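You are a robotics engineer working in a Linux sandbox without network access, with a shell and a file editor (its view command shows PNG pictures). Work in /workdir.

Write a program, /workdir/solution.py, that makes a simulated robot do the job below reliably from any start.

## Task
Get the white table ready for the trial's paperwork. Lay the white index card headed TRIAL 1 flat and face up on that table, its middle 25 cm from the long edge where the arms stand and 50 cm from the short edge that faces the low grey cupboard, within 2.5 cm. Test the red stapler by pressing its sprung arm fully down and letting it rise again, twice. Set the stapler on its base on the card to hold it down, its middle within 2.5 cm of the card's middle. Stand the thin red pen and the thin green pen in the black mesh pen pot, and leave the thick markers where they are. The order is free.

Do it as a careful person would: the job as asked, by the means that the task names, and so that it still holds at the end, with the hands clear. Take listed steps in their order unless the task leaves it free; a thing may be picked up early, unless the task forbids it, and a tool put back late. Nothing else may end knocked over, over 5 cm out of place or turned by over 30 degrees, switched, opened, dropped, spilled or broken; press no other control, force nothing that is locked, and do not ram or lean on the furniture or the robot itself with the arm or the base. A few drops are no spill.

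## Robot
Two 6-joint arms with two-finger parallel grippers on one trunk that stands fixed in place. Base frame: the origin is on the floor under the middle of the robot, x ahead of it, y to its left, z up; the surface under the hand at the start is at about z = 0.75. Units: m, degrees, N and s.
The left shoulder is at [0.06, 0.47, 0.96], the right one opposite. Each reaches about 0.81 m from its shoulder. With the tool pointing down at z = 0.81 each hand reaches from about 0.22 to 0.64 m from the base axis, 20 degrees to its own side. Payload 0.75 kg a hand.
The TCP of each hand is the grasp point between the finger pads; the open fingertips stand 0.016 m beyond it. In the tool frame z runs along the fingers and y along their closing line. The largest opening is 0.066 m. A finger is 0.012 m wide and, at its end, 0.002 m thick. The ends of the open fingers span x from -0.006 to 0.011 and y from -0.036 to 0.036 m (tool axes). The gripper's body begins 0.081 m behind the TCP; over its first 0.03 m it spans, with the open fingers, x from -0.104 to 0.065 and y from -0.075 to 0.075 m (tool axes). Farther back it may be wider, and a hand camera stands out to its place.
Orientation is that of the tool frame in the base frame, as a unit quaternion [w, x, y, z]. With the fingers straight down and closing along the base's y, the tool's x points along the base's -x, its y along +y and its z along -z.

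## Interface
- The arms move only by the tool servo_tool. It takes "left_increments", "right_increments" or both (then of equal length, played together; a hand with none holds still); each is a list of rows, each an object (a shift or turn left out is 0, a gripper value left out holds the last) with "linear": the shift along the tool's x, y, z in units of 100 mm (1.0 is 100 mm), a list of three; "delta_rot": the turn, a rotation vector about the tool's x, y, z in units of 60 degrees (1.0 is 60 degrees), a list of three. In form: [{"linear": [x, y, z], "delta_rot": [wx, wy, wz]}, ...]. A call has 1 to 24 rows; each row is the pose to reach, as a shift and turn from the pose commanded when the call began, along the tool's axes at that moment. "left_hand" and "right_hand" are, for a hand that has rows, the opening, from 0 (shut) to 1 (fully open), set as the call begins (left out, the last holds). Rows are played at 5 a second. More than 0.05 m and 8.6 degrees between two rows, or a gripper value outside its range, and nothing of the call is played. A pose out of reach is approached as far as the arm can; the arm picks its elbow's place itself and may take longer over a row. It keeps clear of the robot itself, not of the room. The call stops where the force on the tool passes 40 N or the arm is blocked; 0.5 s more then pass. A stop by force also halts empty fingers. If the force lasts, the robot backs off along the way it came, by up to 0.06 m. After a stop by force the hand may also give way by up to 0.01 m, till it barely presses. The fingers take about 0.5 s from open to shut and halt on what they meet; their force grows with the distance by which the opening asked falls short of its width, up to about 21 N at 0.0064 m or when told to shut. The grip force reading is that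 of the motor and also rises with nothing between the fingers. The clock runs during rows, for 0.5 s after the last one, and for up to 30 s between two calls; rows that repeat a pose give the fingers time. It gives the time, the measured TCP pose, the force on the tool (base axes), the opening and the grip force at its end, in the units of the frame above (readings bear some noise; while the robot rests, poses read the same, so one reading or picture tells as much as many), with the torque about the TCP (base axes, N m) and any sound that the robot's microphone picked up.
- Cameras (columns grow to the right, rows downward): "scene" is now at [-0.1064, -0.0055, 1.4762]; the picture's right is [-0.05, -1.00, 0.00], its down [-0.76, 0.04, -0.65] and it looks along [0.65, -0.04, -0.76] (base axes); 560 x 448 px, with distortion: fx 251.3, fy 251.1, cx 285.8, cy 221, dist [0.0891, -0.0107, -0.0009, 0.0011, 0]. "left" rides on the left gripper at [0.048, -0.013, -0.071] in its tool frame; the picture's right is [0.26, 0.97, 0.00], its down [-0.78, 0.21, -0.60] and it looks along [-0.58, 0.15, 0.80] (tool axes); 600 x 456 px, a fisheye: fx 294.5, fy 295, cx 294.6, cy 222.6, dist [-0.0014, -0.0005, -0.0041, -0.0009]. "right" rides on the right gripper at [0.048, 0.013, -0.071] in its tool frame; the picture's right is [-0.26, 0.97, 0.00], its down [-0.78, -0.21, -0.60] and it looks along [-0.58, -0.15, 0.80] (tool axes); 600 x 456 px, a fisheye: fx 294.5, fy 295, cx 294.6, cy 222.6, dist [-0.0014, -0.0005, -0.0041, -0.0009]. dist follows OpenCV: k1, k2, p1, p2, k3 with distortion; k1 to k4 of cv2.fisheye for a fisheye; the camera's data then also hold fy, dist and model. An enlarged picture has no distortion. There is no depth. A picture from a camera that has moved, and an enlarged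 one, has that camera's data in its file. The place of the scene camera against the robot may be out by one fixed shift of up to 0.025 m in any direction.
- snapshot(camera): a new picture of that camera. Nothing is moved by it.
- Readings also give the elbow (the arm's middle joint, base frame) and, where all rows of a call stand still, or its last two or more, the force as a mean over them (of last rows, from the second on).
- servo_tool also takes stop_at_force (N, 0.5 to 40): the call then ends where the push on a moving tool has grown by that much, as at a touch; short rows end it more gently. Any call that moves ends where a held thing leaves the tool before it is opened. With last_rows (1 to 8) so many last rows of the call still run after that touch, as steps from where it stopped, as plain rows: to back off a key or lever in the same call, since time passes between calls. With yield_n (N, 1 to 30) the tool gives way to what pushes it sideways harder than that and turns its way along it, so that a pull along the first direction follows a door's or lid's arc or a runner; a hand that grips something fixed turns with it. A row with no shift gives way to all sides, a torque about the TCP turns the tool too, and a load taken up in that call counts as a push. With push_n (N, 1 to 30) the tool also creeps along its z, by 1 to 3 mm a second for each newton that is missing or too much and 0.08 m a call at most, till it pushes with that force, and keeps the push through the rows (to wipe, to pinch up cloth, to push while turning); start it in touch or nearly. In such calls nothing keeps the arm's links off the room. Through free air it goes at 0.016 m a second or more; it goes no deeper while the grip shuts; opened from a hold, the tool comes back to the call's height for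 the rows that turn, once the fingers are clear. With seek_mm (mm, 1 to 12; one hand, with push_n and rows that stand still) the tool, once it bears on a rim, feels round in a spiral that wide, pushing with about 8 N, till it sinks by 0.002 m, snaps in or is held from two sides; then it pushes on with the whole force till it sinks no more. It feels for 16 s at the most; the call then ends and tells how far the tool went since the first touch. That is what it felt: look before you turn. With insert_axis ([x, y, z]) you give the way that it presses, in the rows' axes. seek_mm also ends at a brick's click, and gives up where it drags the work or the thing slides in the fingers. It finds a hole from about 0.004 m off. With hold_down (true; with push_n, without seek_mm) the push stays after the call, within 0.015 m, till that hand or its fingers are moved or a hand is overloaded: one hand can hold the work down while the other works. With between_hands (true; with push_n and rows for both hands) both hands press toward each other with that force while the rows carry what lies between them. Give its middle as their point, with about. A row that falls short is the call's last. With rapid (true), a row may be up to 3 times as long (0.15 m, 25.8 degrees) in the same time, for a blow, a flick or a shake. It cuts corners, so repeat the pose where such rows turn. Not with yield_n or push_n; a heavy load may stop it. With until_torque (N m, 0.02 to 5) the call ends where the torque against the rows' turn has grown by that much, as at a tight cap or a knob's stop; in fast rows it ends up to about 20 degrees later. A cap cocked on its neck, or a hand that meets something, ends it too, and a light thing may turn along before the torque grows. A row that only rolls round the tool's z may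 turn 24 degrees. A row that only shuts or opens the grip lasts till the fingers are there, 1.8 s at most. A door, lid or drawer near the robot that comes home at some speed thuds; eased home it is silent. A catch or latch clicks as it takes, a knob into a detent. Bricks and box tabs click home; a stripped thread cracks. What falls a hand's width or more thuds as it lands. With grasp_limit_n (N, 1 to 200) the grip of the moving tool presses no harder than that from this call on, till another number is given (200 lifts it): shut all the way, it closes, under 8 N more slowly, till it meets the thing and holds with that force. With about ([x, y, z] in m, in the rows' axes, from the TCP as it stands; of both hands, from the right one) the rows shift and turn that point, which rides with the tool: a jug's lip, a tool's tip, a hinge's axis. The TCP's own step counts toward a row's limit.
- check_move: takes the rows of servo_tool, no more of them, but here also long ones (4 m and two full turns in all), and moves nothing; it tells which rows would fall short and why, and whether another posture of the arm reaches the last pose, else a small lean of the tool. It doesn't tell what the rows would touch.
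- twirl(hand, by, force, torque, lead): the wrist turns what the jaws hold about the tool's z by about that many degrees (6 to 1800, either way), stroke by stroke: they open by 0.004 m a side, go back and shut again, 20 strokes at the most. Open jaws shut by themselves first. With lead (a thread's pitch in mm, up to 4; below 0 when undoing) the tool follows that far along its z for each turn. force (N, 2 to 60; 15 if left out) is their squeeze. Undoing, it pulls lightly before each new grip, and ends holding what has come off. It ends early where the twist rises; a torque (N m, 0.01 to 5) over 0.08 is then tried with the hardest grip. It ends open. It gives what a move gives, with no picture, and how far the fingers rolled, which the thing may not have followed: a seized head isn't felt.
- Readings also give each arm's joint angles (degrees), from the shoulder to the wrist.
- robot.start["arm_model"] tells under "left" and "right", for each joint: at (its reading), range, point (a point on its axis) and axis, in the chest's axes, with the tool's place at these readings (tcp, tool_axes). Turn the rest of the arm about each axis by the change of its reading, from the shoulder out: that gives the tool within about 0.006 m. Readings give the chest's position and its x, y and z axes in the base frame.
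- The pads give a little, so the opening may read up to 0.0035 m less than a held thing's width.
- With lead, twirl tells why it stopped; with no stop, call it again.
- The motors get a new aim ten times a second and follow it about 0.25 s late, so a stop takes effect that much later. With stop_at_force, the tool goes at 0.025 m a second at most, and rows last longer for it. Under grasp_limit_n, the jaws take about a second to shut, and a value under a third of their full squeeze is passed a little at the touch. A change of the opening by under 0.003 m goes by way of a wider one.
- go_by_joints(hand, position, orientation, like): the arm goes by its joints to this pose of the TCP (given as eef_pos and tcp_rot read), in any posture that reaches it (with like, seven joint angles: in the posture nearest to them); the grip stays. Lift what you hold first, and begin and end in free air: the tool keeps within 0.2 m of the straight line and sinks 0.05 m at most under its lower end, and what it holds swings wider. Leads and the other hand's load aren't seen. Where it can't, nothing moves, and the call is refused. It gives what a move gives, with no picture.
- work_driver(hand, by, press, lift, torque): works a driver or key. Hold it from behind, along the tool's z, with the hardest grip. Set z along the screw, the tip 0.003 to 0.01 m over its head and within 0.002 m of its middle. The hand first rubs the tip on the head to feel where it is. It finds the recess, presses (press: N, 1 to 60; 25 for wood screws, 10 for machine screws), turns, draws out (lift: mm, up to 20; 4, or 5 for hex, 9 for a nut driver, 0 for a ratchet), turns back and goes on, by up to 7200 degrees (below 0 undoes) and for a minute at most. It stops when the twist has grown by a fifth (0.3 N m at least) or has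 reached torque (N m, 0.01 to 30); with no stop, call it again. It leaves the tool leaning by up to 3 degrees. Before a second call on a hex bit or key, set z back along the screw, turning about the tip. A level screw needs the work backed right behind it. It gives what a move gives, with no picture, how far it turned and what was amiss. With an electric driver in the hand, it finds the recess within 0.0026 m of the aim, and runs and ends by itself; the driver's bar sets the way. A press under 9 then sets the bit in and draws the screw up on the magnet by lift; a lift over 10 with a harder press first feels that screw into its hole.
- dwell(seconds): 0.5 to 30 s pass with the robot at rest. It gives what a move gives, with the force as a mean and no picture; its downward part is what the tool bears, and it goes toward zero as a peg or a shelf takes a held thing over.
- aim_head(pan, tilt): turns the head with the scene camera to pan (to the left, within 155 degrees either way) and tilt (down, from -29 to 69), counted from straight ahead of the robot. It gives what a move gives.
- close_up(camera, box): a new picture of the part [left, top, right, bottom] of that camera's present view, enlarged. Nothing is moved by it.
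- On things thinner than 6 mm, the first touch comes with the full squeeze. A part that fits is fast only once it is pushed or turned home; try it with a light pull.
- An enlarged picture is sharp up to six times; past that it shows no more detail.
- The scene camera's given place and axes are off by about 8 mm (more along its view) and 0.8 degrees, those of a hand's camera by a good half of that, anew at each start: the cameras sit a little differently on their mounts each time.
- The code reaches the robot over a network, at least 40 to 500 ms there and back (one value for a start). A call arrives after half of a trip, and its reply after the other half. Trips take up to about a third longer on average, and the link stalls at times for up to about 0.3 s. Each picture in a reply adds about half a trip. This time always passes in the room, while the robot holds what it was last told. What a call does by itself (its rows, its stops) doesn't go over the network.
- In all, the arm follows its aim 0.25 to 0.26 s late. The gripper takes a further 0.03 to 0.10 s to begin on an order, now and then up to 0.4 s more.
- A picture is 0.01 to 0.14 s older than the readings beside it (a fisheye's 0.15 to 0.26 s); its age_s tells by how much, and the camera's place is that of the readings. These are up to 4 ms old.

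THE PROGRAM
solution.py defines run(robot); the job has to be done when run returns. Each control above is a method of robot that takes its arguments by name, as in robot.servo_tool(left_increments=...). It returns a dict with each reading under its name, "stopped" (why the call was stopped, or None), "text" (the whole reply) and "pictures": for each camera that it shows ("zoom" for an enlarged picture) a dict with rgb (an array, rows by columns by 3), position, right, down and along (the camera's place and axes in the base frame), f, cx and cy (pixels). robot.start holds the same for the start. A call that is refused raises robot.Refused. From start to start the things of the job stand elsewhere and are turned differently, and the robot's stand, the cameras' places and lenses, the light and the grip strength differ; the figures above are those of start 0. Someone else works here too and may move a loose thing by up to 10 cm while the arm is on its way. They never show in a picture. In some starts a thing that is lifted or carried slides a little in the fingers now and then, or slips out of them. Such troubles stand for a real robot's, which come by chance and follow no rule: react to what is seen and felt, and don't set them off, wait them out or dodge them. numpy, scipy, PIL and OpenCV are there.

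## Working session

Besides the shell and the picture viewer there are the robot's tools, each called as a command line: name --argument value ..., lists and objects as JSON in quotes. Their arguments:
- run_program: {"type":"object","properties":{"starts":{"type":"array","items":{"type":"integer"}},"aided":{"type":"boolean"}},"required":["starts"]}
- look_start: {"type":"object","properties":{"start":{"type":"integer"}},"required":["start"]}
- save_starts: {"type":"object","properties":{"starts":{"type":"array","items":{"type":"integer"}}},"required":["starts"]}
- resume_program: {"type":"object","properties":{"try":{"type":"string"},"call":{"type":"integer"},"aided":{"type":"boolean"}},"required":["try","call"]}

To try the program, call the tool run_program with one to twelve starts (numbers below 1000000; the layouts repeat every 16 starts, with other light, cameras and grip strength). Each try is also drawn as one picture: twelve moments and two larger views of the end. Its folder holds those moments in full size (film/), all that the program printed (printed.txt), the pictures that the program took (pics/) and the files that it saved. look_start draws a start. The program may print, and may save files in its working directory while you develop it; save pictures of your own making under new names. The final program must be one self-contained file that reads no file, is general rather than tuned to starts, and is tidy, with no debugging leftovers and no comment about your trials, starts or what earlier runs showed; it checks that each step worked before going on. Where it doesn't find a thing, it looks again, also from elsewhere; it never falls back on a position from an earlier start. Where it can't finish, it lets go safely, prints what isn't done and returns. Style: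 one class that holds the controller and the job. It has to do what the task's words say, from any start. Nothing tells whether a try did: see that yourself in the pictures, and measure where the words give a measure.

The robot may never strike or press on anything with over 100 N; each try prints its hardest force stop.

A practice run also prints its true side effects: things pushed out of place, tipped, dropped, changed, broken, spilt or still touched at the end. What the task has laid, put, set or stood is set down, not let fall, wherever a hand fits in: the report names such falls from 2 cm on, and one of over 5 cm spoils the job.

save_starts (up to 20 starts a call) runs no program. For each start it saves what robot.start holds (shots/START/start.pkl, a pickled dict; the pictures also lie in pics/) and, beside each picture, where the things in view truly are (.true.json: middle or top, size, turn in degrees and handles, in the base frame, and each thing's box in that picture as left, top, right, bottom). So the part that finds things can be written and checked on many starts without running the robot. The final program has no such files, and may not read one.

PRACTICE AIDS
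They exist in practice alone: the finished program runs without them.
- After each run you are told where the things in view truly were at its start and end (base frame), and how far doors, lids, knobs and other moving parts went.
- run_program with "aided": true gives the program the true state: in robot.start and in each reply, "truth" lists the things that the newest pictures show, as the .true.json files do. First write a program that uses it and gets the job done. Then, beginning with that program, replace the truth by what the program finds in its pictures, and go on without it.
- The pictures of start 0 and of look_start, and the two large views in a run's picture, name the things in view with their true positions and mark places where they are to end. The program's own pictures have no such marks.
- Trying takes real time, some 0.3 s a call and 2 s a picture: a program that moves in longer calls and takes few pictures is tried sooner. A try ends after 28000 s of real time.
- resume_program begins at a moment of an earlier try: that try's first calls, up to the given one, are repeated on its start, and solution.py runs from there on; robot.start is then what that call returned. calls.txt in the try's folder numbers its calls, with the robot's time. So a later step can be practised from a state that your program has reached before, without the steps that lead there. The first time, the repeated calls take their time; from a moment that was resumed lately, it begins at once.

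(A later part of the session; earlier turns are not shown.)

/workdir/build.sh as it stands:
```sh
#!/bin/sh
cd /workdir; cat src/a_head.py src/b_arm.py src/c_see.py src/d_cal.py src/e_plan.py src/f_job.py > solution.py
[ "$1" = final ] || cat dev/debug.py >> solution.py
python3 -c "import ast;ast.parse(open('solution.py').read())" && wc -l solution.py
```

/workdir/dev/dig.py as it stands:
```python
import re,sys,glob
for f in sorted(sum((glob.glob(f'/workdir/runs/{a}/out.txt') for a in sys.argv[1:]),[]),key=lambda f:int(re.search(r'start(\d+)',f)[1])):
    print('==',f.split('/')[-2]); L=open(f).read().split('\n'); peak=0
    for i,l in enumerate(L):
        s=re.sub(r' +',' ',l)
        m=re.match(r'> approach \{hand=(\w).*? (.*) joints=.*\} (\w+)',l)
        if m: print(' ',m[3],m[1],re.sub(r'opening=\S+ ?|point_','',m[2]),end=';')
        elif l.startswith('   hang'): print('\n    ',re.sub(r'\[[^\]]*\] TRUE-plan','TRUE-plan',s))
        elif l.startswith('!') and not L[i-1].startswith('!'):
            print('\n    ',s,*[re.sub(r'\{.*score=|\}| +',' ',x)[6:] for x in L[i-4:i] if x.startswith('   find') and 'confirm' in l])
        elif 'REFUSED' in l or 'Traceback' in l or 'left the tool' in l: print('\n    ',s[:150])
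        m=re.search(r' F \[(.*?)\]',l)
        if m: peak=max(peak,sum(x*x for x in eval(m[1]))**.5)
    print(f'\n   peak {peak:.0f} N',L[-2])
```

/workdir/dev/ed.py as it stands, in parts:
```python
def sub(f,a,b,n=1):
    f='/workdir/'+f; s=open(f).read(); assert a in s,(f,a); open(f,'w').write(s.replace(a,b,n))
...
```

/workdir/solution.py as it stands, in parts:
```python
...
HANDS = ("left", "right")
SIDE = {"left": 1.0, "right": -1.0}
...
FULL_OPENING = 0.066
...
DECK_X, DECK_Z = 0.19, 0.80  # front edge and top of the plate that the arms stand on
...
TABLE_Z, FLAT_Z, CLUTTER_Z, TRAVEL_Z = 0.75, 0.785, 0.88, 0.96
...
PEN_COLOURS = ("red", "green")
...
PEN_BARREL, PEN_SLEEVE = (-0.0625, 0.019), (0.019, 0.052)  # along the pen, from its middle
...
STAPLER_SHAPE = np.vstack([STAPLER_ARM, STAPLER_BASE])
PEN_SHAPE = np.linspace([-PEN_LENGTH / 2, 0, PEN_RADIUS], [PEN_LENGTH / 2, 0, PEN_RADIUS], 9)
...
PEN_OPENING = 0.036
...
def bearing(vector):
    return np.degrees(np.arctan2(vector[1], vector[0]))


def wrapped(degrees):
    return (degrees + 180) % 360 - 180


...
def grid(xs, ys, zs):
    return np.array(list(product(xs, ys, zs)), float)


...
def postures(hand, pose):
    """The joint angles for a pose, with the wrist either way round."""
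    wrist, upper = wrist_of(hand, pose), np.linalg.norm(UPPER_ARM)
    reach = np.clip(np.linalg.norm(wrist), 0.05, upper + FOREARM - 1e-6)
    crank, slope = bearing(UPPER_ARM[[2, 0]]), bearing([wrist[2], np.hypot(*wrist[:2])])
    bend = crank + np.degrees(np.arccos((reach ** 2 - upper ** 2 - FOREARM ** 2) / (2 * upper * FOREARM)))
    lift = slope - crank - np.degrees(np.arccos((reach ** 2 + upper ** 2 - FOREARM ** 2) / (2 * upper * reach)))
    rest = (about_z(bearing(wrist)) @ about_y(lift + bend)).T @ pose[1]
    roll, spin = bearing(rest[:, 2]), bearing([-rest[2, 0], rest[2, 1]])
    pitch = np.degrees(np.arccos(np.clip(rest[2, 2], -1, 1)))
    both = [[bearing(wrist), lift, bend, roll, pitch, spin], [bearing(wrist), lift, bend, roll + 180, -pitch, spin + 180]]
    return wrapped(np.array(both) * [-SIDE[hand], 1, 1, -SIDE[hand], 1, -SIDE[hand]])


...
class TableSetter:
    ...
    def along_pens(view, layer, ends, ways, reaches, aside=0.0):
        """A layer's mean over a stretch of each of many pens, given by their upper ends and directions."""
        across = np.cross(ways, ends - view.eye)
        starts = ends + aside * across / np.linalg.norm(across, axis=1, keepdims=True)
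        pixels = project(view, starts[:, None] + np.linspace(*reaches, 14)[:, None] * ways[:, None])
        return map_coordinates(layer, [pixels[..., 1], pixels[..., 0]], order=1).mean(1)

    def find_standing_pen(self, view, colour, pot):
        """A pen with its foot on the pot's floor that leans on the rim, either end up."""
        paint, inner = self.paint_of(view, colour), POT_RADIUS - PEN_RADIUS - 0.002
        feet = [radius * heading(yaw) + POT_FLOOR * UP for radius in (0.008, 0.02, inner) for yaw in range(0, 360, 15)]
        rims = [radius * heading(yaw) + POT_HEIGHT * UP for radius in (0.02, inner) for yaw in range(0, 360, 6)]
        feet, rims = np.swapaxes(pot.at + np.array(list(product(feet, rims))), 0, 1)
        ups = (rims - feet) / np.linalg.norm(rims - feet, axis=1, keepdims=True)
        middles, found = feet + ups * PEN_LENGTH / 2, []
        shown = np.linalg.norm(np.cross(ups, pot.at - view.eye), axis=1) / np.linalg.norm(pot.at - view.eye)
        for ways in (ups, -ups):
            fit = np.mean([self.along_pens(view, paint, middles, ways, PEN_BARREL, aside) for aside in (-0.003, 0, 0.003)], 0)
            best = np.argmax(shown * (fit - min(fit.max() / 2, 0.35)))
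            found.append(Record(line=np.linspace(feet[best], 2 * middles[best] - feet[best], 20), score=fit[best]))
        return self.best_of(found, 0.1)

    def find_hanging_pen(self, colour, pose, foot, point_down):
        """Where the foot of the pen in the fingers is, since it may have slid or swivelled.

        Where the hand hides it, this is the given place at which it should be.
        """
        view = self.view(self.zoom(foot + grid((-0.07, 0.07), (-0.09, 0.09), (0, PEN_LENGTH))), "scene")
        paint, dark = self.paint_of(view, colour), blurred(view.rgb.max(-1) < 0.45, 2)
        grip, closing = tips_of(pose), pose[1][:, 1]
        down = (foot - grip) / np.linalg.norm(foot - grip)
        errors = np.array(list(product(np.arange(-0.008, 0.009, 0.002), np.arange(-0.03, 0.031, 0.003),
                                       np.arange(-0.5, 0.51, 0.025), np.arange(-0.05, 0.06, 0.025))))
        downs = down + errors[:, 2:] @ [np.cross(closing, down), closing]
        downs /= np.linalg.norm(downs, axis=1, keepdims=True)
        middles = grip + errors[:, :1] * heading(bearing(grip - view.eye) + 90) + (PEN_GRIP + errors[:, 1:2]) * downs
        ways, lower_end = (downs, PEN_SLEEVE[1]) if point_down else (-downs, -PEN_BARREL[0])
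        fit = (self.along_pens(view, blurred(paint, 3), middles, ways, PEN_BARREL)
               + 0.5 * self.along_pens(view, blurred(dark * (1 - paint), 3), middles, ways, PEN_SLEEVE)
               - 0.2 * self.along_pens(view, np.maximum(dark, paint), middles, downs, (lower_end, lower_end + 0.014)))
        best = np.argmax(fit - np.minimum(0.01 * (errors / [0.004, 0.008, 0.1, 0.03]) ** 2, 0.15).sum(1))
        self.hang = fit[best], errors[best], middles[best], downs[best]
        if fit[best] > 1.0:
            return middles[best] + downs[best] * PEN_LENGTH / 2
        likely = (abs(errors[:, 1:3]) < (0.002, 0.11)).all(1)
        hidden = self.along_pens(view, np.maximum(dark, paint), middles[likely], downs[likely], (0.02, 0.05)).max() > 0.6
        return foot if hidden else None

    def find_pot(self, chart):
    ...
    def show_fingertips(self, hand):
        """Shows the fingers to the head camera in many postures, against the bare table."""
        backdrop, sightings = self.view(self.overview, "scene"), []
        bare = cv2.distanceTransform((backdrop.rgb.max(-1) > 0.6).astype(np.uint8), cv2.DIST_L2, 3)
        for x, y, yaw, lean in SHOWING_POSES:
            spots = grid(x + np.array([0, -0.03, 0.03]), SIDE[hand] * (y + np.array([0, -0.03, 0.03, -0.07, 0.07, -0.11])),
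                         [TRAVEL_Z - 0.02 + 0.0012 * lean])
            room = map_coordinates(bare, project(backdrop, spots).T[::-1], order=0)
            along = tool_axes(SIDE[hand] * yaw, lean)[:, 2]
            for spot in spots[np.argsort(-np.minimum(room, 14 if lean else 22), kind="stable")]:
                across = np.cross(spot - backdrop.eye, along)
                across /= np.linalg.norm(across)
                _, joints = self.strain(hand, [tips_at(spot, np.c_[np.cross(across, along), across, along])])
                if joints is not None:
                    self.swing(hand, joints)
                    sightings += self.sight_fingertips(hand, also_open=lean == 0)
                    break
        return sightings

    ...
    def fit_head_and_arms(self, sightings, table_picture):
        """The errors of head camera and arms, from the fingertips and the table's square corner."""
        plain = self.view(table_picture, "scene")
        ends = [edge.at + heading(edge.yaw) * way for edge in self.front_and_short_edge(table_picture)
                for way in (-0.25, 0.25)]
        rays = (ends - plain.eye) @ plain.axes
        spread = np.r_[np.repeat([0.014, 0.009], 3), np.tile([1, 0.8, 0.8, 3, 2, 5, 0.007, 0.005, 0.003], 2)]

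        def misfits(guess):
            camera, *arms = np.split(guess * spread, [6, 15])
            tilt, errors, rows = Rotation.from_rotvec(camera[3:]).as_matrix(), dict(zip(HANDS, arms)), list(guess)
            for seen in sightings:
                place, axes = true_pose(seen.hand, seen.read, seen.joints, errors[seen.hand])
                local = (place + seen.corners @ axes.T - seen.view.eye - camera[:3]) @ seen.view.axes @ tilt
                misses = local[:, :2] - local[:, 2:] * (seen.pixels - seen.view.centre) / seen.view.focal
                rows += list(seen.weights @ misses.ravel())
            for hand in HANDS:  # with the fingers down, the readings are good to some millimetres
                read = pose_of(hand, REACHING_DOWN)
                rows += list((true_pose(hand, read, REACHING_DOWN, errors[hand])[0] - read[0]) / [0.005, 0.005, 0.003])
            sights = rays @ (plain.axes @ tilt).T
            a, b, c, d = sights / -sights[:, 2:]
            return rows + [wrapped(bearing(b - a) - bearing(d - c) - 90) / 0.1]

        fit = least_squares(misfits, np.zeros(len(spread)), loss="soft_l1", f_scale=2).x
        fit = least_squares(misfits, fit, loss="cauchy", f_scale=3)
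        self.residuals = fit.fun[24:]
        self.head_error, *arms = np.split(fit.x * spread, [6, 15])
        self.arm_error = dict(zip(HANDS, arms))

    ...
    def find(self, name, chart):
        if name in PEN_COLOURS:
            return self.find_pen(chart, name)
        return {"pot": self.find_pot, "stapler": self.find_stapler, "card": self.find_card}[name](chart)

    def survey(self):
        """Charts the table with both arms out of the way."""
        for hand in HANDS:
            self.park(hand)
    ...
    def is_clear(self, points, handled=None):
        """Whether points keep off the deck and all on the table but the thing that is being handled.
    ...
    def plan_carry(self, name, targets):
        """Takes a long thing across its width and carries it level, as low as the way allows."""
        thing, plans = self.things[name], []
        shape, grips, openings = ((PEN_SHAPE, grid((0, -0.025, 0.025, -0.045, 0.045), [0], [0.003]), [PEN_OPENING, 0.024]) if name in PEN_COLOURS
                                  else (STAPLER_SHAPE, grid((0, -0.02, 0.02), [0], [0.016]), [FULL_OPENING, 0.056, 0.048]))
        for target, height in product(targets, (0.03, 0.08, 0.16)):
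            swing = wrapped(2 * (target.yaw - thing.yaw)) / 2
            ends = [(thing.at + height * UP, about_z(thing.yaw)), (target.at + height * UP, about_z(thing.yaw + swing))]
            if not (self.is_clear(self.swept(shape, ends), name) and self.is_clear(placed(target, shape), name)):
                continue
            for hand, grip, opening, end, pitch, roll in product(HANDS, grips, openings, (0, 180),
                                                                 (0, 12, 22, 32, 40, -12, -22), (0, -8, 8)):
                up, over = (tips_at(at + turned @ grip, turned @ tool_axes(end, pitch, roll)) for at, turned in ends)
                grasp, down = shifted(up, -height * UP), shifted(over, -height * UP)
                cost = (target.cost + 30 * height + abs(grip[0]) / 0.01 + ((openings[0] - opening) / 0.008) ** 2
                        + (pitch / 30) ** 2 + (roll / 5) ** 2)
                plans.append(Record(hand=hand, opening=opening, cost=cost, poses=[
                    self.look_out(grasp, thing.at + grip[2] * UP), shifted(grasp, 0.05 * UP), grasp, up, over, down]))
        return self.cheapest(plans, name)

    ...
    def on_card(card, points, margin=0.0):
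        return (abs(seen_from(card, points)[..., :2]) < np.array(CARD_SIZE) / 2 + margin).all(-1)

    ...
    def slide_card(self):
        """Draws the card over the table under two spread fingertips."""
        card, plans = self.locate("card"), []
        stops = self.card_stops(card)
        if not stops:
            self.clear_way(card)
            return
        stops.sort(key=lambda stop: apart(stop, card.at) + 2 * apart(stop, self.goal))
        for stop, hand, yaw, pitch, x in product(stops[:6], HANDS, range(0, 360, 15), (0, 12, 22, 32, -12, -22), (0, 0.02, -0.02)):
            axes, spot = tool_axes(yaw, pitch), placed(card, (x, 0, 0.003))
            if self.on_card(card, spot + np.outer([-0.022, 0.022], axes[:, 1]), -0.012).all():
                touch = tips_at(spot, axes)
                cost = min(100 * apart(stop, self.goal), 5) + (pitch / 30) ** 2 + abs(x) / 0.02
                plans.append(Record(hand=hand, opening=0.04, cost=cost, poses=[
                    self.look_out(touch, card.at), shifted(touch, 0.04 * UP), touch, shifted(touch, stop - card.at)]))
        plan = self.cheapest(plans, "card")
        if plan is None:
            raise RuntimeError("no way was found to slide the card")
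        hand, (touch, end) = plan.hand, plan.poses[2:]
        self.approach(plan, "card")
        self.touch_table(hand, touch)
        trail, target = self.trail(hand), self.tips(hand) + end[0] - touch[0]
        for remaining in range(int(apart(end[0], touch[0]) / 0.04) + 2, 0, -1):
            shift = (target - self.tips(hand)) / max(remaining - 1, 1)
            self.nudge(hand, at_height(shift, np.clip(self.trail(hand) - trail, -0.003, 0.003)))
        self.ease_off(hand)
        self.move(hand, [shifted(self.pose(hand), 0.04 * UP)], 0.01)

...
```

```bash
cd /workdir && cat dev/ed.py; ./build.sh final; awk 'length>120{print FILENAME":"FNR": "length}' src/*.py; python3 -m pyflakes solution.py 2>&1 | head; python3 - <<'E'
import re,ast
s=open('/workdir/solution.py').read()
t=ast.parse(s)
names=set()
for n in ast.walk(t):
    if isinstance(n,ast.FunctionDef): names.add(n.name)
for n in t.body:
    if isinstance(n,ast.Assign):
        for x in ast.walk(n.targets[0]):
            if isinstance(x,ast.Name): names.add(x.id)
for n in sorted(names):
    if len(re.findall(r'\b'+n+r'\b',s))<2: print('unused',n)
for a in sorted(set(re.findall(r'self\.(\w+)',s))):
    if len(re.findall(r'\b'+a+r'\b',s))<2: print('unused attr',a)
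E
```

```text
def sub(f,a,b,n=1):
    f='/workdir/'+f; s=open(f).read(); assert a in s,(f,a); open(f,'w').write(s.replace(a,b,n))
def cut(f,a,b,new=''):
    f='/workdir/'+f; s=open(f).read(); i=s.index(a); k=s.index(b,i) if b else len(s); open(f,'w').write(s[:i]+new+s[k:])
A,B,C,D,E,F=('src/'+n+'.py' for n in 'a_head b_arm c_see d_cal e_plan f_job'.split())
1401 solution.py
src/a_head.py:183: 122
src/c_see.py:125: 126
src/c_see.py:153: 121
src/d_cal.py:25: 123
src/f_job.py:45: 145
src/f_job.py:46: 123
src/f_job.py:194: 123
src/f_job.py:274: 131
python3.13: No module named pyflakes
unused __init__
unused attr residuals
```

```bash
cd /workdir && for r in 008_start10 008_start3 012_start9; do echo == $r; grep -B3 -A2 -E 'left the tool|slipped' runs/$r/out.txt | grep -v 'move err' | cut -c1-150 | head -12; done; echo; python3 dev/audit.py '013_start20'; grep -E '~ stapler|^> (weigh|clear_way|test_st|slide)|^!' runs/013_start20/out.txt | cut -c1-110
```

```text
== 008_start10
   REFUSED go_by_joints it found no way there; nothing moved
   #47 88s swing l tips [ 560.5   57.2 1063.1] F [-10.8, 11.6, -2.5] w 0.0086 q [ 46  24  74 -40  29   7] 
        ~ red [0.565, 0.056, 1.061] 96.0 tilt 60 [1.009, 1.113]
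   #49 92s swing l tips [404.1 247.1 980.3] F [-8.8, 7.1, -2.4] w 0.0 q [ 32  -3 110   2  50  -4] stopped (left hand): the held thing left the tool; t
        ~ red [0.398, 0.19, 0.758] 109.0 tilt 90 [0.749, 0.766]
! swing the left arm was stopped: stopped (left hand): the held thing left the tool; the commanded pose is now the measured one
   #50 94s swing l tips [ 338.    31.4 1043. ] F [2.2, 1.0, 5.4] w 0.0 q [  50    1  110   64   23 -106] 
        ~ red [0.389, 0.187, 0.755] 108.0 tilt 179 [0.75, 0.76]
== 008_start3
        ~ red [0.521, 0.24, 1.05] -150.0 tilt 44 [1.034, 1.067]
   #57 101s swing l tips [ 322.8  339.1 1029.1] F [4.9, -1.4, -7.3] w 0.0088 q [ 48 -26 126 -35  65  36] 
        ~ red [0.307, 0.334, 1.021] 159.0 tilt 42 [0.981, 1.06]
   #59 104s swing l tips [ 337.   274.5 1055.3] F [8.1, -7.0, 5.2] w 0.0 q [ 44 -20 113 -16  63  -2] stopped (left hand): the held thing left the tool
        ~ red [0.459, 0.294, 0.754] 139.0 tilt 36 [0.747, 0.762]
! swing the left arm was stopped: stopped (left hand): the held thing left the tool; the commanded pose is now the measured one
   #60 107s swing l tips [341.6 150.9 997. ] F [-8.3, 12.1, -4.3] w 0.0 q [ 52   4  96  -9  69 146] 
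   #62 112s swing l tips [ 320.1   16.6 1002.9] F [-3.9, 9.6, 0.3] w 0.0 q [  62   12   89   -4   50 -129] 
== 012_start9
   #155 201s ease_off l tips [296.2  22.7 752. ] F [-2.1, 2.1, 0.4] w 0.036 q  
   #156 203s grip l tips [295.1  22.5 752.1] F [-1.4, 2.3, 0.4] w 0.0106 q  
        ~ green [0.283, -0.015, 0.756] -105.0 tilt 13 [0.749, 0.763]
   #157 205s move l tips [301.7  21.7 872.4] F [2.1, -2.6, 7.0] w 0.0 q  stopped in row 10 (left hand): the held thing left the tool; the commanded po
        ~ green [0.291, -0.011, 0.756] -107.0 tilt 90 [0.75, 0.762]
! move stopped in row 10 (left hand): the held thing left the tool; the commanded pose is now the measured one
! pot_pen stopped in row 10 (left hand): the held thing left the tool; the commanded pose is now the measured one
> survey
   #158 207s move l tips [302.2  20.3 947.3] F [-1.4, -1.0, -10.3] w 0.0 q  

20  |red |green g>79@move806 !the |green |test P9.0 P9.0 |slide |slide |weigh c>23@move785 P4.8 |slide |clear |slide |weigh
        ~ stapler [0.504, -0.095, 0.766] 0.0 tilt 0 [0.75, 0.782]
! carry the fingers missed the green pen
! pot_pen the fingers missed the green pen
> test_stapler
        ~ stapler [0.506, -0.094, 0.766] 0.0 tilt 0 [0.75, 0.782]
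> slide_card
> slide_card
> weigh_card_down
        ~ stapler [0.505, -0.095, 0.771] 0.0 tilt 1 [0.754, 0.788]
        ~ stapler [0.411, 0.006, 0.772] 0.0 tilt 1 [0.755, 0.789]
        ~ stapler [0.414, 0.009, 0.769] 0.0 tilt 1 [0.752, 0.786]
        ~ stapler [0.415, 0.011, 0.768] 0.0 tilt 0 [0.752, 0.784]
        ~ stapler [0.417, 0.012, 0.769] 0.0 tilt 2 [0.751, 0.787]
        ~ stapler [0.417, 0.013, 0.768] 0.0 tilt 0 [0.752, 0.784]
> slide_card
> clear_way {at=[0.407 0.027 0.75 ] yaw=-0.400 score=0.644}
        ~ stapler [0.417, 0.015, 0.768] 0.0 tilt 0 [0.752, 0.784]
        ~ stapler [0.416, 0.013, 0.783] 0.0 tilt 0 [0.767, 0.799]
        ~ stapler [0.42, 0.145, 0.793] 0.0 tilt 1 [0.776, 0.81]
        ~ stapler [0.414, 0.154, 0.773] 0.0 tilt 1 [0.756, 0.79]
        ~ stapler [0.414, 0.155, 0.77] 0.0 tilt 1 [0.753, 0.787]
        ~ stapler [0.414, 0.155, 0.766] 0.0 tilt 0 [0.75, 0.782]
> slide_card
> weigh_card_down
        ~ stapler [0.415, 0.156, 0.767] 0.0 tilt 2 [0.75, 0.783]
        ~ stapler [0.414, 0.156, 0.782] 0.0 tilt 2 [0.764, 0.8]
        ~ stapler [0.418, 0.0, 0.783] 0.0 tilt 2 [0.765, 0.801]
        ~ stapler [0.416, 0.002, 0.773] 0.0 tilt 1 [0.755, 0.79]
        ~ stapler [0.416, 0.002, 0.77] 0.0 tilt 1 [0.753, 0.787]
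        ~ stapler [0.417, 0.001, 0.769] 0.0 tilt 2 [0.752, 0.786]
        ~ stapler [0.417, 0.001, 0.768] 0.0 tilt 0 [0.752, 0.784]
```

```bash
cd /workdir && cp -r src /tmp/src_before_tidy && python3 - <<'E'
exec(open('dev/ed.py').read())
sub(C,"        self.hang = fit[best], errors[best], middles[best], downs[best]\n","")
sub(D,"""        fit = least_squares(misfits, fit, loss="cauchy", f_scale=3)
        self.residuals = fit.fun[24:]
        self.head_error, *arms = np.split(fit.x * spread, [6, 15])
""","""        fit = least_squares(misfits, fit, loss="cauchy", f_scale=3).x
        self.head_error, *arms = np.split(fit * spread, [6, 15])
""")
sub(A,"""    both = [[bearing(wrist), lift, bend, roll, pitch, spin], [bearing(wrist), lift, bend, roll + 180, -pitch, spin + 180]]
    return wrapped(np.array(both) * [-SIDE[hand], 1, 1, -SIDE[hand], 1, -SIDE[hand]])
""","""    both = np.array([[bearing(wrist), lift, bend, roll, pitch, spin],
                     [bearing(wrist), lift, bend, roll + 180, -pitch, spin + 180]])
    return wrapped(both * [-SIDE[hand], 1, 1, -SIDE[hand], 1, -SIDE[hand]])
""")
sub(C,"""            fit = np.mean([self.along_pens(view, paint, middles, ways, PEN_BARREL, aside) for aside in (-0.003, 0, 0.003)], 0)
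""","""            fit = np.mean([self.along_pens(view, paint, middles, ways, PEN_BARREL, aside)
                           for aside in (-0.003, 0, 0.003)], axis=0)
""")
sub(C,"""        hidden = self.along_pens(view, np.maximum(dark, paint), middles[likely], downs[likely], (0.02, 0.05)).max() > 0.6
        return foot if hidden else None
""","""        covered = self.along_pens(view, np.maximum(dark, paint), middles[likely], downs[likely], (0.02, 0.05))
        return foot if covered.max() > 0.6 else None
""")
sub(D,"""            spots = grid(x + np.array([0, -0.03, 0.03]), SIDE[hand] * (y + np.array([0, -0.03, 0.03, -0.07, 0.07, -0.11])),
                         [TRAVEL_Z - 0.02 + 0.0012 * lean])
""","""            nearby = grid((0, -0.03, 0.03), (0, -0.03, 0.03, -0.07, 0.07, -0.11), [0])
            spots = (nearby + [x, y, TRAVEL_Z - 0.02 + 0.0012 * lean]) * [1, SIDE[hand], 1]
""")
sub(F,"""        shape, grips, openings = ((PEN_SHAPE, grid((0, -0.025, 0.025, -0.045, 0.045), [0], [0.003]), [PEN_OPENING, 0.024]) if name in PEN_COLOURS
                                  else (STAPLER_SHAPE, grid((0, -0.02, 0.02), [0], [0.016]), [FULL_OPENING, 0.056, 0.048]))
""","""        if name in PEN_COLOURS:
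            shape, openings = PEN_SHAPE, (PEN_OPENING, 0.024)
            grips = grid((0, -0.025, 0.025, -0.045, 0.045), [0], [0.003])
        else:
            shape, openings = STAPLER_SHAPE, (FULL_OPENING, 0.056, 0.048)
            grips = grid((0, -0.02, 0.02), [0], [0.016])
""")
sub(F,"""        for stop, hand, yaw, pitch, x in product(stops[:6], HANDS, range(0, 360, 15), (0, 12, 22, 32, -12, -22), (0, 0.02, -0.02)):
""","""        for stop, hand, yaw, pitch, x in product(stops[:6], HANDS, range(0, 360, 15), (0, 12, 22, 32, -12, -22),
                                                 (0, 0.02, -0.02)):
""")
s=open(A).read().rstrip('\n')+'\n'; open(A,'w').write(s)
E
head -3 src/b_arm.py | cat -A | head -4; ./build.sh final; awk 'length>120{print FILENAME":"FNR": "length}' solution.py; grep -n -B4 '^class' solution.py; python3 -m pycodestyle --version; python3 -m flake8 --version; which ruff
```

```text
$
$
class TableSetter:$
1404 solution.py
solution.py:1258: 123
269-            best, top = best + moves[np.argmax(scores)], max(scores)
270-    return best, top
271-
272-
273:class TableSetter:
python3.13: No module named pycodestyle
python3.13: No module named flake8
which: no ruff in (/usr/local/sbin:/usr/local/bin:/usr/sbin:/usr/bin:/sbin:/bin)
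```

```bash
cd /workdir && sed -n 1250,1262p solution.py && grep -n 'self.hang\|self.residuals' src/*.py; tail -32 src/f_job.py; tail -c 200 src/b_arm.py | cat -A | tail -3; head -2 src/c_see.py
```

```text
        pen, card = self.things[colour], self.things["card"]
        if self.plan_carry(colour, [Record(at=pen.at, yaw=pen.yaw, cost=0)]) is None:
            return None
        spots = grid(np.arange(0.29, 0.52, 0.04), np.arange(-0.34, 0.35, 0.04), [TABLE_Z])
        targets = [Record(at=at, yaw=pen.yaw + swing, cost=0) for at, swing in product(spots, range(-90, 91, 30))
                   if any(apart(at, SHOULDER[hand]) < 0.56 for hand, _, _ in insertions)]
        for target in sorted(targets, key=lambda target: apart(target.at, pen.at) + askew(target.yaw, pen.yaw) / 1500):
            bed = placed(target, grid(np.linspace(-0.085, 0.085, 9), (-0.02, 0, 0.02), [PEN_RADIUS]))
            if bed[:, 0].min() < DECK_X + 0.04 or not self.is_clear(bed, colour) or card and self.on_card(card, bed).any():
                continue
            onward = self.plan_pick(colour, target, insertions)
            plan = self.plan_carry(colour, [target]) if onward is not None and onward.cost < EASY_COST - 1.5 else None
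            if plan is not None:
            near = card is not None and apart(card.at, self.goal) < 0.025
            steps["set the stapler on the card"] = self.weigh_card_down if near else None
        return steps

    def run(self):
        """A step that doesn't come off in three tries lets the others go first, which may make room for it."""
        tries = Counter()
        for _ in range(6 * MOST_TRIES):
            name, self.attempt = None, None
            try:
                self.let_go()
                if self.goal is None:
                    self.calibrate()
                self.survey()
                steps = {name: step for name, step in self.missing_steps().items() if step and tries[name] < MOST_TRIES}
                if not steps:
                    break
                name = min(steps, key=lambda name: tries[name] // 3)
                tries[name] += 1
                steps[name]()
            except LookupError as trouble:
                print(f"Not found: {trouble}")
                tries[name] += MOST_TRIES // 2
            except (RuntimeError, self.robot.Refused) as trouble:
                print(f"Looking again: {trouble}")
                self.failures += [self.attempt] if self.attempt else []
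        for name in self.missing_steps():
            print(f"Not done: {name}")


def run(robot):
    TableSetter(robot).run()
        joints[:3] -= [0.45, 0.55] @ self.lag[hand]$
        self.play(hand, [pose_of(hand, joints)] * 3)$
$
    # ------------------------------------------------------------------ pictures and charts
```

```bash
cd /workdir && python3 - <<'E'
exec(open('dev/ed.py').read())
sub(F,"""            if bed[:, 0].min() < DECK_X + 0.04 or not self.is_clear(bed, colour) or card and self.on_card(card, bed).any():
                continue
""","""            covers_card = card is not None and self.on_card(card, bed).any()
            if covers_card or bed[:, 0].min() < DECK_X + 0.04 or not self.is_clear(bed, colour):
                continue
""")
sub(F,"""    def run(self):
""","""    def give_up(self):
        \"\"\"Sets down what is held and takes the hands away, as far as that can be done.\"\"\"
        for action in (self.let_go, partial(self.park, "left"), partial(self.park, "right")):
            try:
                action()
            except (RuntimeError, self.robot.Refused) as trouble:
                print(f"Could not withdraw: {trouble}")

    def run(self):
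""")
sub(F,"""                self.failures += [self.attempt] if self.attempt else []
""","""                self.failures += [self.attempt] if self.attempt else []
        else:
            self.give_up()
""")
E
./build.sh final; awk 'length>120{print FILENAME":"FNR": "length}' solution.py; ./build.sh; cat dev/ok.py
```

```text
1415 solution.py
1499 solution.py
# ok.py RUNGLOB: verdicts from the aided logs
import pickle,glob,sys,re,numpy as np
for f in sorted(sum((glob.glob(f'/workdir/runs/{a}/log.pkl') for a in sys.argv[1:]),[]),key=lambda f:int(re.search(r'start(\d+)',f)[1])):
    T=pickle.load(open(f,'rb'))[-1][3]['truth']; c=lambda n:np.array(T[n]['centre'])
    g=np.array(T['work table']['top'])+[-.01,-.31,0]
    print(f.split('/')[-2],'card',round(np.linalg.norm((c('card')-g)[:2])*1000),'stapler',round(np.linalg.norm((c('card')-c('stapler'))[:2])*1000),c('stapler')[2],'pens',[(round(np.linalg.norm((c(p)-c('pot'))[:2])*1000),float(c(p)[2])) for p in('red','green')])
```

run_program --starts '[43,44,45,46,47,48,49,50,51,52,53,54]' --aided true

```text
start 43: the program ran to its end; ended at 521 s after 299 calls; force stops 0; side effects: none; picture: runs/016_start43/film.png
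truly, at the start (base frame, m): trial card middle [0.212, 0.135, 0.751], turned 90.0 degrees; work table top [0.43, 0.31, 0.75], turned 0.0 degrees; stapler arm middle [0.589, -0.173, 0.791], turned to -0.0 degrees (shut 0.0, open 9.0); stapler middle [0.588, -0.173, 0.766], turned 0.0 degrees; pen middle [0.508, 0.167, 0.755], turned 162.0 degrees; pen pot middle [0.579, 0.288, 0.799], turned -70.0 degrees; pen middle [0.275, -0.316, 0.755], turned 170.0 degrees; kitchen scale tare button middle [0.494, -0.425, 0.769], slid to -0.0 (shut 0.0, open 0.002); kitchen scale middle [0.58, -0.37, 0.759], turned -90.0 degrees
truly, at the end (base frame, m): trial card middle [0.415, -0.002, 0.751], turned 92.0 degrees; work table top [0.43, 0.31, 0.75], turned 0.0 degrees; stapler arm middle [0.414, -0.001, 0.793], turned to -0.0 degrees (shut 0.0, open 9.0); stapler middle [0.413, -0.001, 0.768], turned 1.0 degrees; pen middle [0.593, 0.274, 0.82], turned -53.0 degrees; pen pot middle [0.58, 0.288, 0.799], turned -70.0 degrees; pen middle [0.582, 0.293, 0.813], turned -140.0 degrees; block middle [0.432, 0.596, 0.803], turned 1.0 degrees; kitchen scale tare button middle [0.494, -0.425, 0.769], slid to -0.0 (shut 0.0, open 0.002)
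truly, parts that move: stapler arm turns from 0 (shut) to 9 (open) degrees: -0 at the start, -0 to 9 on the way, -0 at the end; kitchen scale tare button slides from 0 (shut) to 2 (open) mm: -0 at the start, -0 to -0 on the way, -0 at the end

start 44: the program ran to its end; ended at 430 s after 268 calls; force stops 0; side effects: none; picture: runs/016_start44/film.png
truly, at the start (base frame, m): trial card middle [0.248, 0.136, 0.751], turned 90.0 degrees; work table top [0.48, 0.31, 0.75], turned 0.0 degrees; stapler arm middle [0.492, -0.197, 0.791], turned to -0.0 degrees (shut 0.0, open 9.0); stapler middle [0.491, -0.197, 0.766], turned 0.0 degrees; pen middle [0.591, 0.176, 0.755], turned -151.0 degrees; pen pot middle [0.523, 0.454, 0.799], turned -20.0 degrees; pen middle [0.355, -0.197, 0.755], turned 81.0 degrees
truly, at the end (base frame, m): trial card middle [0.466, -0.003, 0.751], turned 89.0 degrees; work table top [0.48, 0.31, 0.75], turned 0.0 degrees; stapler arm middle [0.469, 0.002, 0.793], turned to -0.0 degrees (shut 0.0, open 9.0); stapler middle [0.468, 0.002, 0.768], turned 0.0 degrees; pen middle [0.52, 0.476, 0.822], turned 81.0 degrees; pen pot middle [0.523, 0.454, 0.799], turned -20.0 degrees; pen middle [0.544, 0.469, 0.823], turned 56.0 degrees
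truly, parts that move: stapler arm turns from 0 (shut) to 9 (open) degrees: -0 at the start, -0 to 9 on the way, -0 at the end; kitchen scale tare button slides from 0 (shut) to 2 (open) mm: -0 at the start, -0 to -0 on the way, -0 at the end

start 45: the program ran to its end; ended at 540 s after 291 calls; force stops 0; side effects: none; picture: runs/016_start45/film.png
truly, at the start (base frame, m): trial card middle [0.35, 0.075, 0.751], turned 90.0 degrees; work table top [0.43, 0.26, 0.75], turned 0.0 degrees; stapler arm middle [0.492, -0.156, 0.791], turned to -0.0 degrees (shut 0.0, open 9.0); stapler middle [0.491, -0.156, 0.766], turned 0.0 degrees; pen middle [0.53, -0.047, 0.755], turned -99.0 degrees; pen pot middle [0.601, 0.156, 0.799], turned 56.0 degrees; pen middle [0.33, -0.238, 0.755], turned 41.0 degrees
truly, at the end (base frame, m): trial card middle [0.418, -0.049, 0.751], turned 90.0 degrees; work table top [0.43, 0.26, 0.75], turned 0.0 degrees; stapler arm middle [0.422, -0.044, 0.793], turned to -0.0 degrees (shut 0.0, open 9.0); stapler middle [0.421, -0.044, 0.768], turned -1.0 degrees; pen middle [0.601, 0.135, 0.822], turned 105.0 degrees; pen pot middle [0.601, 0.156, 0.799], turned 56.0 degrees; pen middle [0.611, 0.139, 0.82], turned 103.0 degrees; block middle [0.432, 0.578, 0.803], turned 1.0 degrees; kitchen scale tare button middle [0.494, -0.475, 0.769], slid to -0.0 (shut 0.0, open 0.002)
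truly, parts that move: stapler arm turns from 0 (shut) to 9 (open) degrees: -0 at the start, -0 to 9 on the way, -0 at the end; kitchen scale tare button slides from 0 (shut) to 2 (open) mm: -0 at the start, -0 to -0 on the way, -0 at the end
Looking again: stopped in row 10 (left hand): the held thing left the tool; the commanded pose is now the measured one

start 46: the program ran to its end; ended at 464 s after 278 calls; force stops 0; side effects: none; picture: runs/016_start46/film.png
truly, at the start (base frame, m): trial card middle [0.437, 0.144, 0.751], turned 90.0 degrees; work table top [0.48, 0.31, 0.75], turned 0.0 degrees; stapler arm middle [0.471, -0.15, 0.791], turned to -0.0 degrees (shut 0.0, open 9.0); stapler middle [0.47, -0.15, 0.766], turned 0.0 degrees; pen middle [0.611, 0.202, 0.755], turned -47.0 degrees; pen pot middle [0.567, 0.379, 0.799], turned 124.0 degrees; pen middle [0.292, -0.085, 0.755], turned 132.0 degrees
truly, at the end (base frame, m): trial card middle [0.475, 0.004, 0.751], turned 90.0 degrees; work table top [0.48, 0.31, 0.75], turned 0.0 degrees; stapler arm middle [0.477, 0.008, 0.793], turned to -0.0 degrees (shut 0.0, open 9.0); stapler middle [0.476, 0.008, 0.768], turned 0.0 degrees; pen middle [0.572, 0.371, 0.812], turned 168.0 degrees; pen pot middle [0.567, 0.379, 0.799], turned 124.0 degrees; pen middle [0.59, 0.378, 0.823], turned -17.0 degrees
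truly, parts that move: stapler arm turns from 0 (shut) to 9 (open) degrees: -0 at the start, -0 to 9 on the way, -0 at the end; kitchen scale tare button slides from 0 (shut) to 2 (open) mm: -0 at the start, -0 to -0 on the way, -0 at the end
Looking again: the stapler is not seen where it was

start 47: the program ran to its end; ended at 401 s after 299 calls; force stops 0; side effects: none; picture: runs/016_start47/film.png
truly, at the start (base frame, m): trial card middle [0.275, 0.191, 0.751], turned 90.0 degrees; work table top [0.48, 0.36, 0.75], turned 0.0 degrees; stapler arm middle [0.513, -0.17, 0.791], turned to -0.0 degrees (shut 0.0, open 9.0); stapler middle [0.512, -0.17, 0.766], turned 0.0 degrees; pen middle [0.43, 0.229, 0.755], turned -19.0 degrees; pen pot middle [0.59, 0.357, 0.799], turned 153.0 degrees; pen middle [0.345, -0.094, 0.755], turned -155.0 degrees
truly, at the end (base frame, m): trial card middle [0.47, 0.048, 0.751], turned 90.0 degrees; work table top [0.48, 0.36, 0.75], turned 0.0 degrees; stapler arm middle [0.469, 0.052, 0.793], turned to -0.0 degrees (shut 0.0, open 9.0); stapler middle [0.468, 0.052, 0.768], turned 19.0 degrees; pen middle [0.604, 0.343, 0.821], turned 144.0 degrees; pen pot middle [0.59, 0.357, 0.799], turned 153.0 degrees; pen middle [0.593, 0.366, 0.813], turned -40.0 degrees
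truly, parts that move: stapler arm turns from 0 (shut) to 9 (open) degrees: -0 at the start, -0 to 9 on the way, -0 at the end; kitchen scale tare button slides from 0 (shut) to 2 (open) mm: -0 at the start, -0 to -0 on the way, -0 at the end

start 48: the program ran to its end; ended at 363 s after 274 calls; force stops 0; side effects: none; picture: runs/016_start48/film.png
truly, at the start (base frame, m): trial card middle [0.268, 0.23, 0.751], turned 90.0 degrees; work table top [0.43, 0.31, 0.75], turned 0.0 degrees; stapler arm middle [0.517, -0.121, 0.791], turned to -0.0 degrees (shut 0.0, open 9.0); stapler middle [0.516, -0.121, 0.766], turned 0.0 degrees; pen middle [0.523, 0.147, 0.755], turned -104.0 degrees; pen pot middle [0.412, 0.42, 0.799], turned 66.0 degrees; pen middle [0.286, -0.001, 0.755], turned -71.0 degrees
truly, at the end (base frame, m): trial card middle [0.417, -0.002, 0.751], turned 87.0 degrees; work table top [0.43, 0.31, 0.75], turned 0.0 degrees; stapler arm middle [0.416, 0.002, 0.793], turned to -0.0 degrees (shut 0.0, open 9.0); stapler middle [0.414, 0.002, 0.768], turned -3.0 degrees; pen middle [0.41, 0.426, 0.813], turned -121.0 degrees; pen pot middle [0.411, 0.42, 0.799], turned 65.0 degrees; pen middle [0.425, 0.427, 0.824], turned -47.0 degrees; kitchen scale tare button middle [0.494, -0.425, 0.769], slid to -0.0 (shut 0.0, open 0.002)
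truly, parts that move: stapler arm turns from 0 (shut) to 9 (open) degrees: -0 at the start, -0 to 9 on the way, -0 at the end; kitchen scale tare button slides from 0 (shut) to 2 (open) mm: -0 at the start, -0 to -0 on the way, -0 at the end

start 49: the program ran to its end; ended at 451 s after 278 calls; force stops 0; side effects: none; picture: runs/016_start49/film.png
truly, at the start (base frame, m): trial card middle [0.271, 0.349, 0.751], turned 90.0 degrees; work table top [0.48, 0.36, 0.75], turned 0.0 degrees; stapler arm middle [0.573, -0.077, 0.791], turned to -0.0 degrees (shut 0.0, open 9.0); stapler middle [0.572, -0.077, 0.766], turned 0.0 degrees; pen middle [0.61, 0.138, 0.755], turned 127.0 degrees; pen pot middle [0.612, 0.358, 0.799], turned 31.0 degrees; pen middle [0.32, 0.014, 0.755], turned 60.0 degrees
truly, at the end (base frame, m): trial card middle [0.471, 0.05, 0.751], turned 89.0 degrees; work table top [0.48, 0.36, 0.75], turned 0.0 degrees; stapler arm middle [0.465, 0.05, 0.793], turned to -0.0 degrees (shut 0.0, open 9.0); stapler middle [0.464, 0.05, 0.768], turned 19.0 degrees; pen middle [0.62, 0.338, 0.821], turned -52.0 degrees; pen pot middle [0.612, 0.358, 0.799], turned 31.0 degrees; pen middle [0.629, 0.347, 0.821], turned 125.0 degrees
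truly, parts that move: stapler arm turns from 0 (shut) to 9 (open) degrees: -0 at the start, -0 to 9 on the way, -0 at the end; kitchen scale tare button slides from 0 (shut) to 2 (open) mm: -0 at the start, -0 to -0 on the way, -0 at the end
Looking again: the stapler is not seen where it was

start 50: the program ran to its end; ended at 582 s after 352 calls; force stops 0; side effects: none; picture: runs/016_start50/film.png
truly, at the start (base frame, m): trial card middle [0.3, 0.178, 0.751], turned 90.0 degrees; work table top [0.38, 0.31, 0.75], turned 0.0 degrees; stapler arm middle [0.53, -0.043, 0.791], turned to -0.0 degrees (shut 0.0, open 9.0); stapler middle [0.529, -0.043, 0.766], turned 0.0 degrees; pen middle [0.461, 0.202, 0.755], turned 26.0 degrees; pen pot middle [0.42, 0.368, 0.799], turned 148.0 degrees; pen middle [0.302, -0.235, 0.755], turned 56.0 degrees
truly, at the end (base frame, m): trial card middle [0.361, -0.001, 0.751], turned 89.0 degrees; work table top [0.38, 0.31, 0.75], turned 0.0 degrees; stapler arm middle [0.356, -0.001, 0.793], turned to -0.0 degrees (shut 0.0, open 9.0); stapler middle [0.355, -0.001, 0.768], turned -2.0 degrees; pen middle [0.421, 0.375, 0.813], turned -51.0 degrees; pen pot middle [0.42, 0.368, 0.799], turned 148.0 degrees; pen middle [0.417, 0.345, 0.821], turned -83.0 degrees; kitchen scale tare button middle [0.444, -0.425, 0.769], slid to -0.0 (shut 0.0, open 0.002); block middle [0.382, 0.69, 0.803], turned 1.0 degrees; block middle [0.543, 0.517, 0.802], turned 0.0 degrees
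truly, parts that move: stapler arm turns from 0 (shut) to 9 (open) degrees: -0 at the start, -0 to 9 on the way, -0 at the end; kitchen scale tare button slides from 0 (shut) to 2 (open) mm: -0 at the start, -0 to -0 on the way, -0 at the end
Looking again: the red pen is not seen where it was
Looking again: the red pen has been moved
Looking again: the red pen is not seen where it was

start 51: the program ran to its end; ended at 434 s after 309 calls; force stops 0; side effects: none; picture: runs/016_start51/film.png
truly, at the start (base frame, m): trial card middle [0.28, 0.14, 0.751], turned 90.0 degrees; work table top [0.43, 0.31, 0.75], turned 0.0 degrees; stapler arm middle [0.503, -0.214, 0.791], turned to -0.0 degrees (shut 0.0, open 9.0); stapler middle [0.502, -0.214, 0.766], turned 0.0 degrees; pen middle [0.396, 0.205, 0.755], turned 128.0 degrees; pen pot middle [0.572, 0.154, 0.799], turned 61.0 degrees; pen middle [0.293, -0.284, 0.755], turned -128.0 degrees
truly, at the end (base frame, m): trial card middle [0.419, 0.0, 0.751], turned 88.0 degrees; work table top [0.43, 0.31, 0.75], turned 0.0 degrees; stapler arm middle [0.422, 0.004, 0.793], turned to -0.0 degrees (shut 0.0, open 9.0); stapler middle [0.42, 0.004, 0.768], turned -2.0 degrees; pen middle [0.568, 0.159, 0.812], turned -61.0 degrees; pen pot middle [0.571, 0.154, 0.799], turned 61.0 degrees; pen middle [0.549, 0.167, 0.823], turned -63.0 degrees; block middle [0.432, 0.622, 0.803], turned 1.0 degrees; kitchen scale tare button middle [0.494, -0.425, 0.769], slid to -0.0 (shut 0.0, open 0.002)
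truly, parts that move: stapler arm turns from 0 (shut) to 9 (open) degrees: -0 at the start, -0 to 9 on the way, -0 at the end; kitchen scale tare button slides from 0 (shut) to 2 (open) mm: -0 at the start, -0 to -0 on the way, -0 at the end

start 52: the program ran to its end; ended at 463 s after 300 calls; force stops 0; side effects: none; picture: runs/016_start52/film.png
truly, at the start (base frame, m): trial card middle [0.237, 0.07, 0.751], turned 90.0 degrees; work table top [0.43, 0.31, 0.75], turned 0.0 degrees; stapler arm middle [0.505, -0.095, 0.791], turned to -0.0 degrees (shut 0.0, open 9.0); stapler middle [0.504, -0.095, 0.766], turned 0.0 degrees; pen middle [0.526, 0.249, 0.755], turned -175.0 degrees; pen pot middle [0.56, 0.154, 0.799], turned -1.0 degrees; pen middle [0.357, -0.154, 0.755], turned 54.0 degrees
truly, at the end (base frame, m): trial card middle [0.42, 0.005, 0.751], turned 89.0 degrees; work table top [0.43, 0.31, 0.75], turned 0.0 degrees; stapler arm middle [0.417, 0.008, 0.793], turned to -0.0 degrees (shut 0.0, open 9.0); stapler middle [0.416, 0.008, 0.768], turned -2.0 degrees; pen middle [0.548, 0.175, 0.822], turned 113.0 degrees; pen pot middle [0.56, 0.154, 0.799], turned -1.0 degrees; pen middle [0.557, 0.148, 0.812], turned -122.0 degrees; block middle [0.432, 0.627, 0.803], turned 1.0 degrees; kitchen scale tare button middle [0.494, -0.425, 0.769], slid to -0.0 (shut 0.0, open 0.002)
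truly, parts that move: stapler arm turns from 0 (shut) to 9 (open) degrees: -0 at the start, -0 to 9 on the way, -0 at the end; kitchen scale tare button slides from 0 (shut) to 2 (open) mm: -0 at the start, -0 to -0 on the way, -0 at the end

start 53: the program ran to its end; ended at 409 s after 268 calls; force stops 0; side effects: none; picture: runs/016_start53/film.png
truly, at the start (base frame, m): trial card middle [0.334, 0.101, 0.751], turned 90.0 degrees; work table top [0.43, 0.31, 0.75], turned 0.0 degrees; stapler arm middle [0.631, -0.137, 0.791], turned to -0.0 degrees (shut 0.0, open 9.0); stapler middle [0.63, -0.137, 0.766], turned 0.0 degrees; pen middle [0.616, 0.185, 0.755], turned 156.0 degrees; pen pot middle [0.619, 0.292, 0.799], turned 134.0 degrees; pen middle [0.233, -0.117, 0.755], turned 79.0 degrees; block middle [0.593, 0.437, 0.802], turned 0.0 degrees; kitchen scale middle [0.58, -0.37, 0.759], turned -90.0 degrees
truly, at the end (base frame, m): trial card middle [0.417, 0.001, 0.751], turned 90.0 degrees; work table top [0.43, 0.31, 0.75], turned 0.0 degrees; stapler arm middle [0.413, 0.003, 0.793], turned to -0.0 degrees (shut 0.0, open 9.0); stapler middle [0.411, 0.003, 0.768], turned 0.0 degrees; pen middle [0.594, 0.298, 0.823], turned 161.0 degrees; pen pot middle [0.619, 0.292, 0.799], turned 134.0 degrees; pen middle [0.645, 0.293, 0.824], turned -3.0 degrees; block middle [0.432, 0.609, 0.803], turned 1.0 degrees; kitchen scale tare button middle [0.494, -0.425, 0.769], slid to -0.0 (shut 0.0, open 0.002)
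truly, parts that move: stapler arm turns from 0 (shut) to 9 (open) degrees: -0 at the start, -0 to 9 on the way, -0 at the end; kitchen scale tare button slides from 0 (shut) to 2 (open) mm: -0 at the start, -0 to -0 on the way, -0 at the end
Looking again: stopped in row 12 (left hand): the held thing left the tool; the commanded pose is now the measured one

start 54: the program ran to its end; ended at 434 s after 318 calls; force stops 0; side effects: none; picture: runs/016_start54/film.png
truly, at the start (base frame, m): trial card middle [0.259, 0.16, 0.751], turned 90.0 degrees; work table top [0.43, 0.31, 0.75], turned 0.0 degrees; stapler arm middle [0.457, -0.145, 0.791], turned to -0.0 degrees (shut 0.0, open 9.0); stapler middle [0.456, -0.145, 0.766], turned 0.0 degrees; pen middle [0.566, 0.124, 0.755], turned 108.0 degrees; pen pot middle [0.581, 0.403, 0.799], turned 116.0 degrees; pen middle [0.306, -0.019, 0.755], turned 64.0 degrees; kitchen scale middle [0.58, -0.37, 0.759], turned -90.0 degrees; block middle [0.593, 0.526, 0.802], turned 0.0 degrees
truly, at the end (base frame, m): trial card middle [0.417, -0.005, 0.751], turned 90.0 degrees; work table top [0.43, 0.31, 0.75], turned 0.0 degrees; stapler arm middle [0.416, -0.004, 0.793], turned to -0.0 degrees (shut 0.0, open 9.0); stapler middle [0.415, -0.004, 0.768], turned 0.0 degrees; pen middle [0.595, 0.422, 0.822], turned 54.0 degrees; pen pot middle [0.581, 0.403, 0.799], turned 116.0 degrees; pen middle [0.573, 0.384, 0.821], turned -145.0 degrees; kitchen scale tare button middle [0.494, -0.425, 0.769], slid to -0.0 (shut 0.0, open 0.002); block middle [0.432, 0.698, 0.803], turned 1.0 degrees
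truly, parts that move: stapler arm turns from 0 (shut) to 9 (open) degrees: -0 at the start, -0 to 9 on the way, -0 at the end; kitchen scale tare button slides from 0 (shut) to 2 (open) mm: -0 at the start, -0 to -0 on the way, -0 at the end
```

```bash
cd /workdir; python3 dev/ok.py '016_*'; python3 dev/audit.py '016_*'; python3 dev/gr.py '016_*' | grep '\['; python3 dev/dig.py '016_*' | grep -E 'peak' | tr '\n' ' '
```

```text
016_start43 card 5 stapler 2 0.768 pens [(20, 0.82), (6, 0.813)]
016_start44 card 5 stapler 5 0.768 pens [(21, 0.822), (26, 0.823)]
016_start45 card 2 stapler 6 0.768 pens [(21, 0.822), (20, 0.82)]
016_start46 card 6 stapler 4 0.768 pens [(9, 0.812), (23, 0.823)]
016_start47 card 2 stapler 4 0.768 pens [(20, 0.821), (9, 0.813)]
016_start48 card 3 stapler 4 0.768 pens [(6, 0.813), (15, 0.824)]
016_start49 card 1 stapler 7 0.769 pens [(21, 0.821), (20, 0.821)]
016_start50 card 9 stapler 6 0.768 pens [(7, 0.813), (23, 0.821)]
016_start51 card 1 stapler 4 0.768 pens [(6, 0.812), (26, 0.823)]
016_start52 card 6 stapler 4 0.768 pens [(25, 0.822), (7, 0.812)]
016_start53 card 3 stapler 6 0.769 pens [(26, 0.823), (26, 0.824)]
016_start54 card 6 stapler 2 0.768 pens [(24, 0.822), (21, 0.821)]
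43  |red |green |green |test P9.0 P9.0 |slide |slide |weigh P1.2
44  |red |green |test P8.7 P9.0 |slide |slide |weigh P1.1
45  |red r>21@move896 !one |red |green |green |test P9.0 P9.0 |slide |weigh
46  |red |green |green |test P9.0 P9.0 |slide |weigh !was |weigh
47  |red |green |green |test P8.7 P9.0 |slide |slide |weigh
48  |red |green |test P9.0 P8.7 |slide |slide |weigh
49  |red |green |test P9.0 P9.0 |slide |slide |weigh !was |weigh
50  |red !was |red r>88@move793 !moved |red !was |green |green |test P9.0 P8.8 |slide |slide |weigh P1.1 |red
51  |red |green |green |test P9.0 P9.0 |slide |slide |weigh
52  |red |green |green |test P9.0 P9.0 |slide |slide |weigh
53  |red |green g>21@move909 !one |green |test P9.0 P9.0 |slide |weigh
54  |red |green |test s>41@move834 s>33@move809 |test P9.0 P9.0 |slide |clear |slide |slide |weigh
016_start43 {left 0.036 lean=30 way=1 point_down=False cost=3.516 } red 0.0076 ['nudge:0.008']
016_start45 {left 0.036 lean=30 way=1 point_down=True cost=7.615 } red 0.0084 ['move:0.0']
016_start45 {left 0.036 lean=15 way=1 point_down=True cost=2.319 } green 0.0103 ['move:0.0084']
016_start47 {left 0.036 lean=15 way=1 point_down=True cost=1.459 } red 0.0106 ['move:0.0084']
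016_start48 {left 0.036 lean=42 way=1 point_down=True cost=1.211 } red 0.011 ['nudge:0.0089']
016_start48 {left 0.036 lean=15 way=1 point_down=True cost=2.762 } green 0.0108 ['swing:0.0089']
016_start51 {left 0.036 lean=0 way=-1 point_down=True cost=1.123 } red 0.0111 ['move:0.0086']
016_start51 {left 0.036 lean=42 way=1 point_down=True cost=1.656 } green 0.0111 ['move:0.01']
016_start53 {left 0.036 lean=42 way=1 point_down=False cost=4.547 } green 0.0078 ['move:0.0']
   peak 27 N cpu 66.044889393    peak 28 N cpu 57.78092696    peak 34 N cpu 69.36596168999999    peak 35 N cpu 63.672858055999995    peak 28 N cpu 62.403430927    peak 27 N cpu 55.869172135999996    peak 31 N cpu 62.952151821    peak 35 N cpu 80.189428144    peak 26 N cpu 65.109135913    peak 29 N cpu 63.748984091    peak 31 N cpu 61.089561632    peak 28 N cpu 71.062157376 
```

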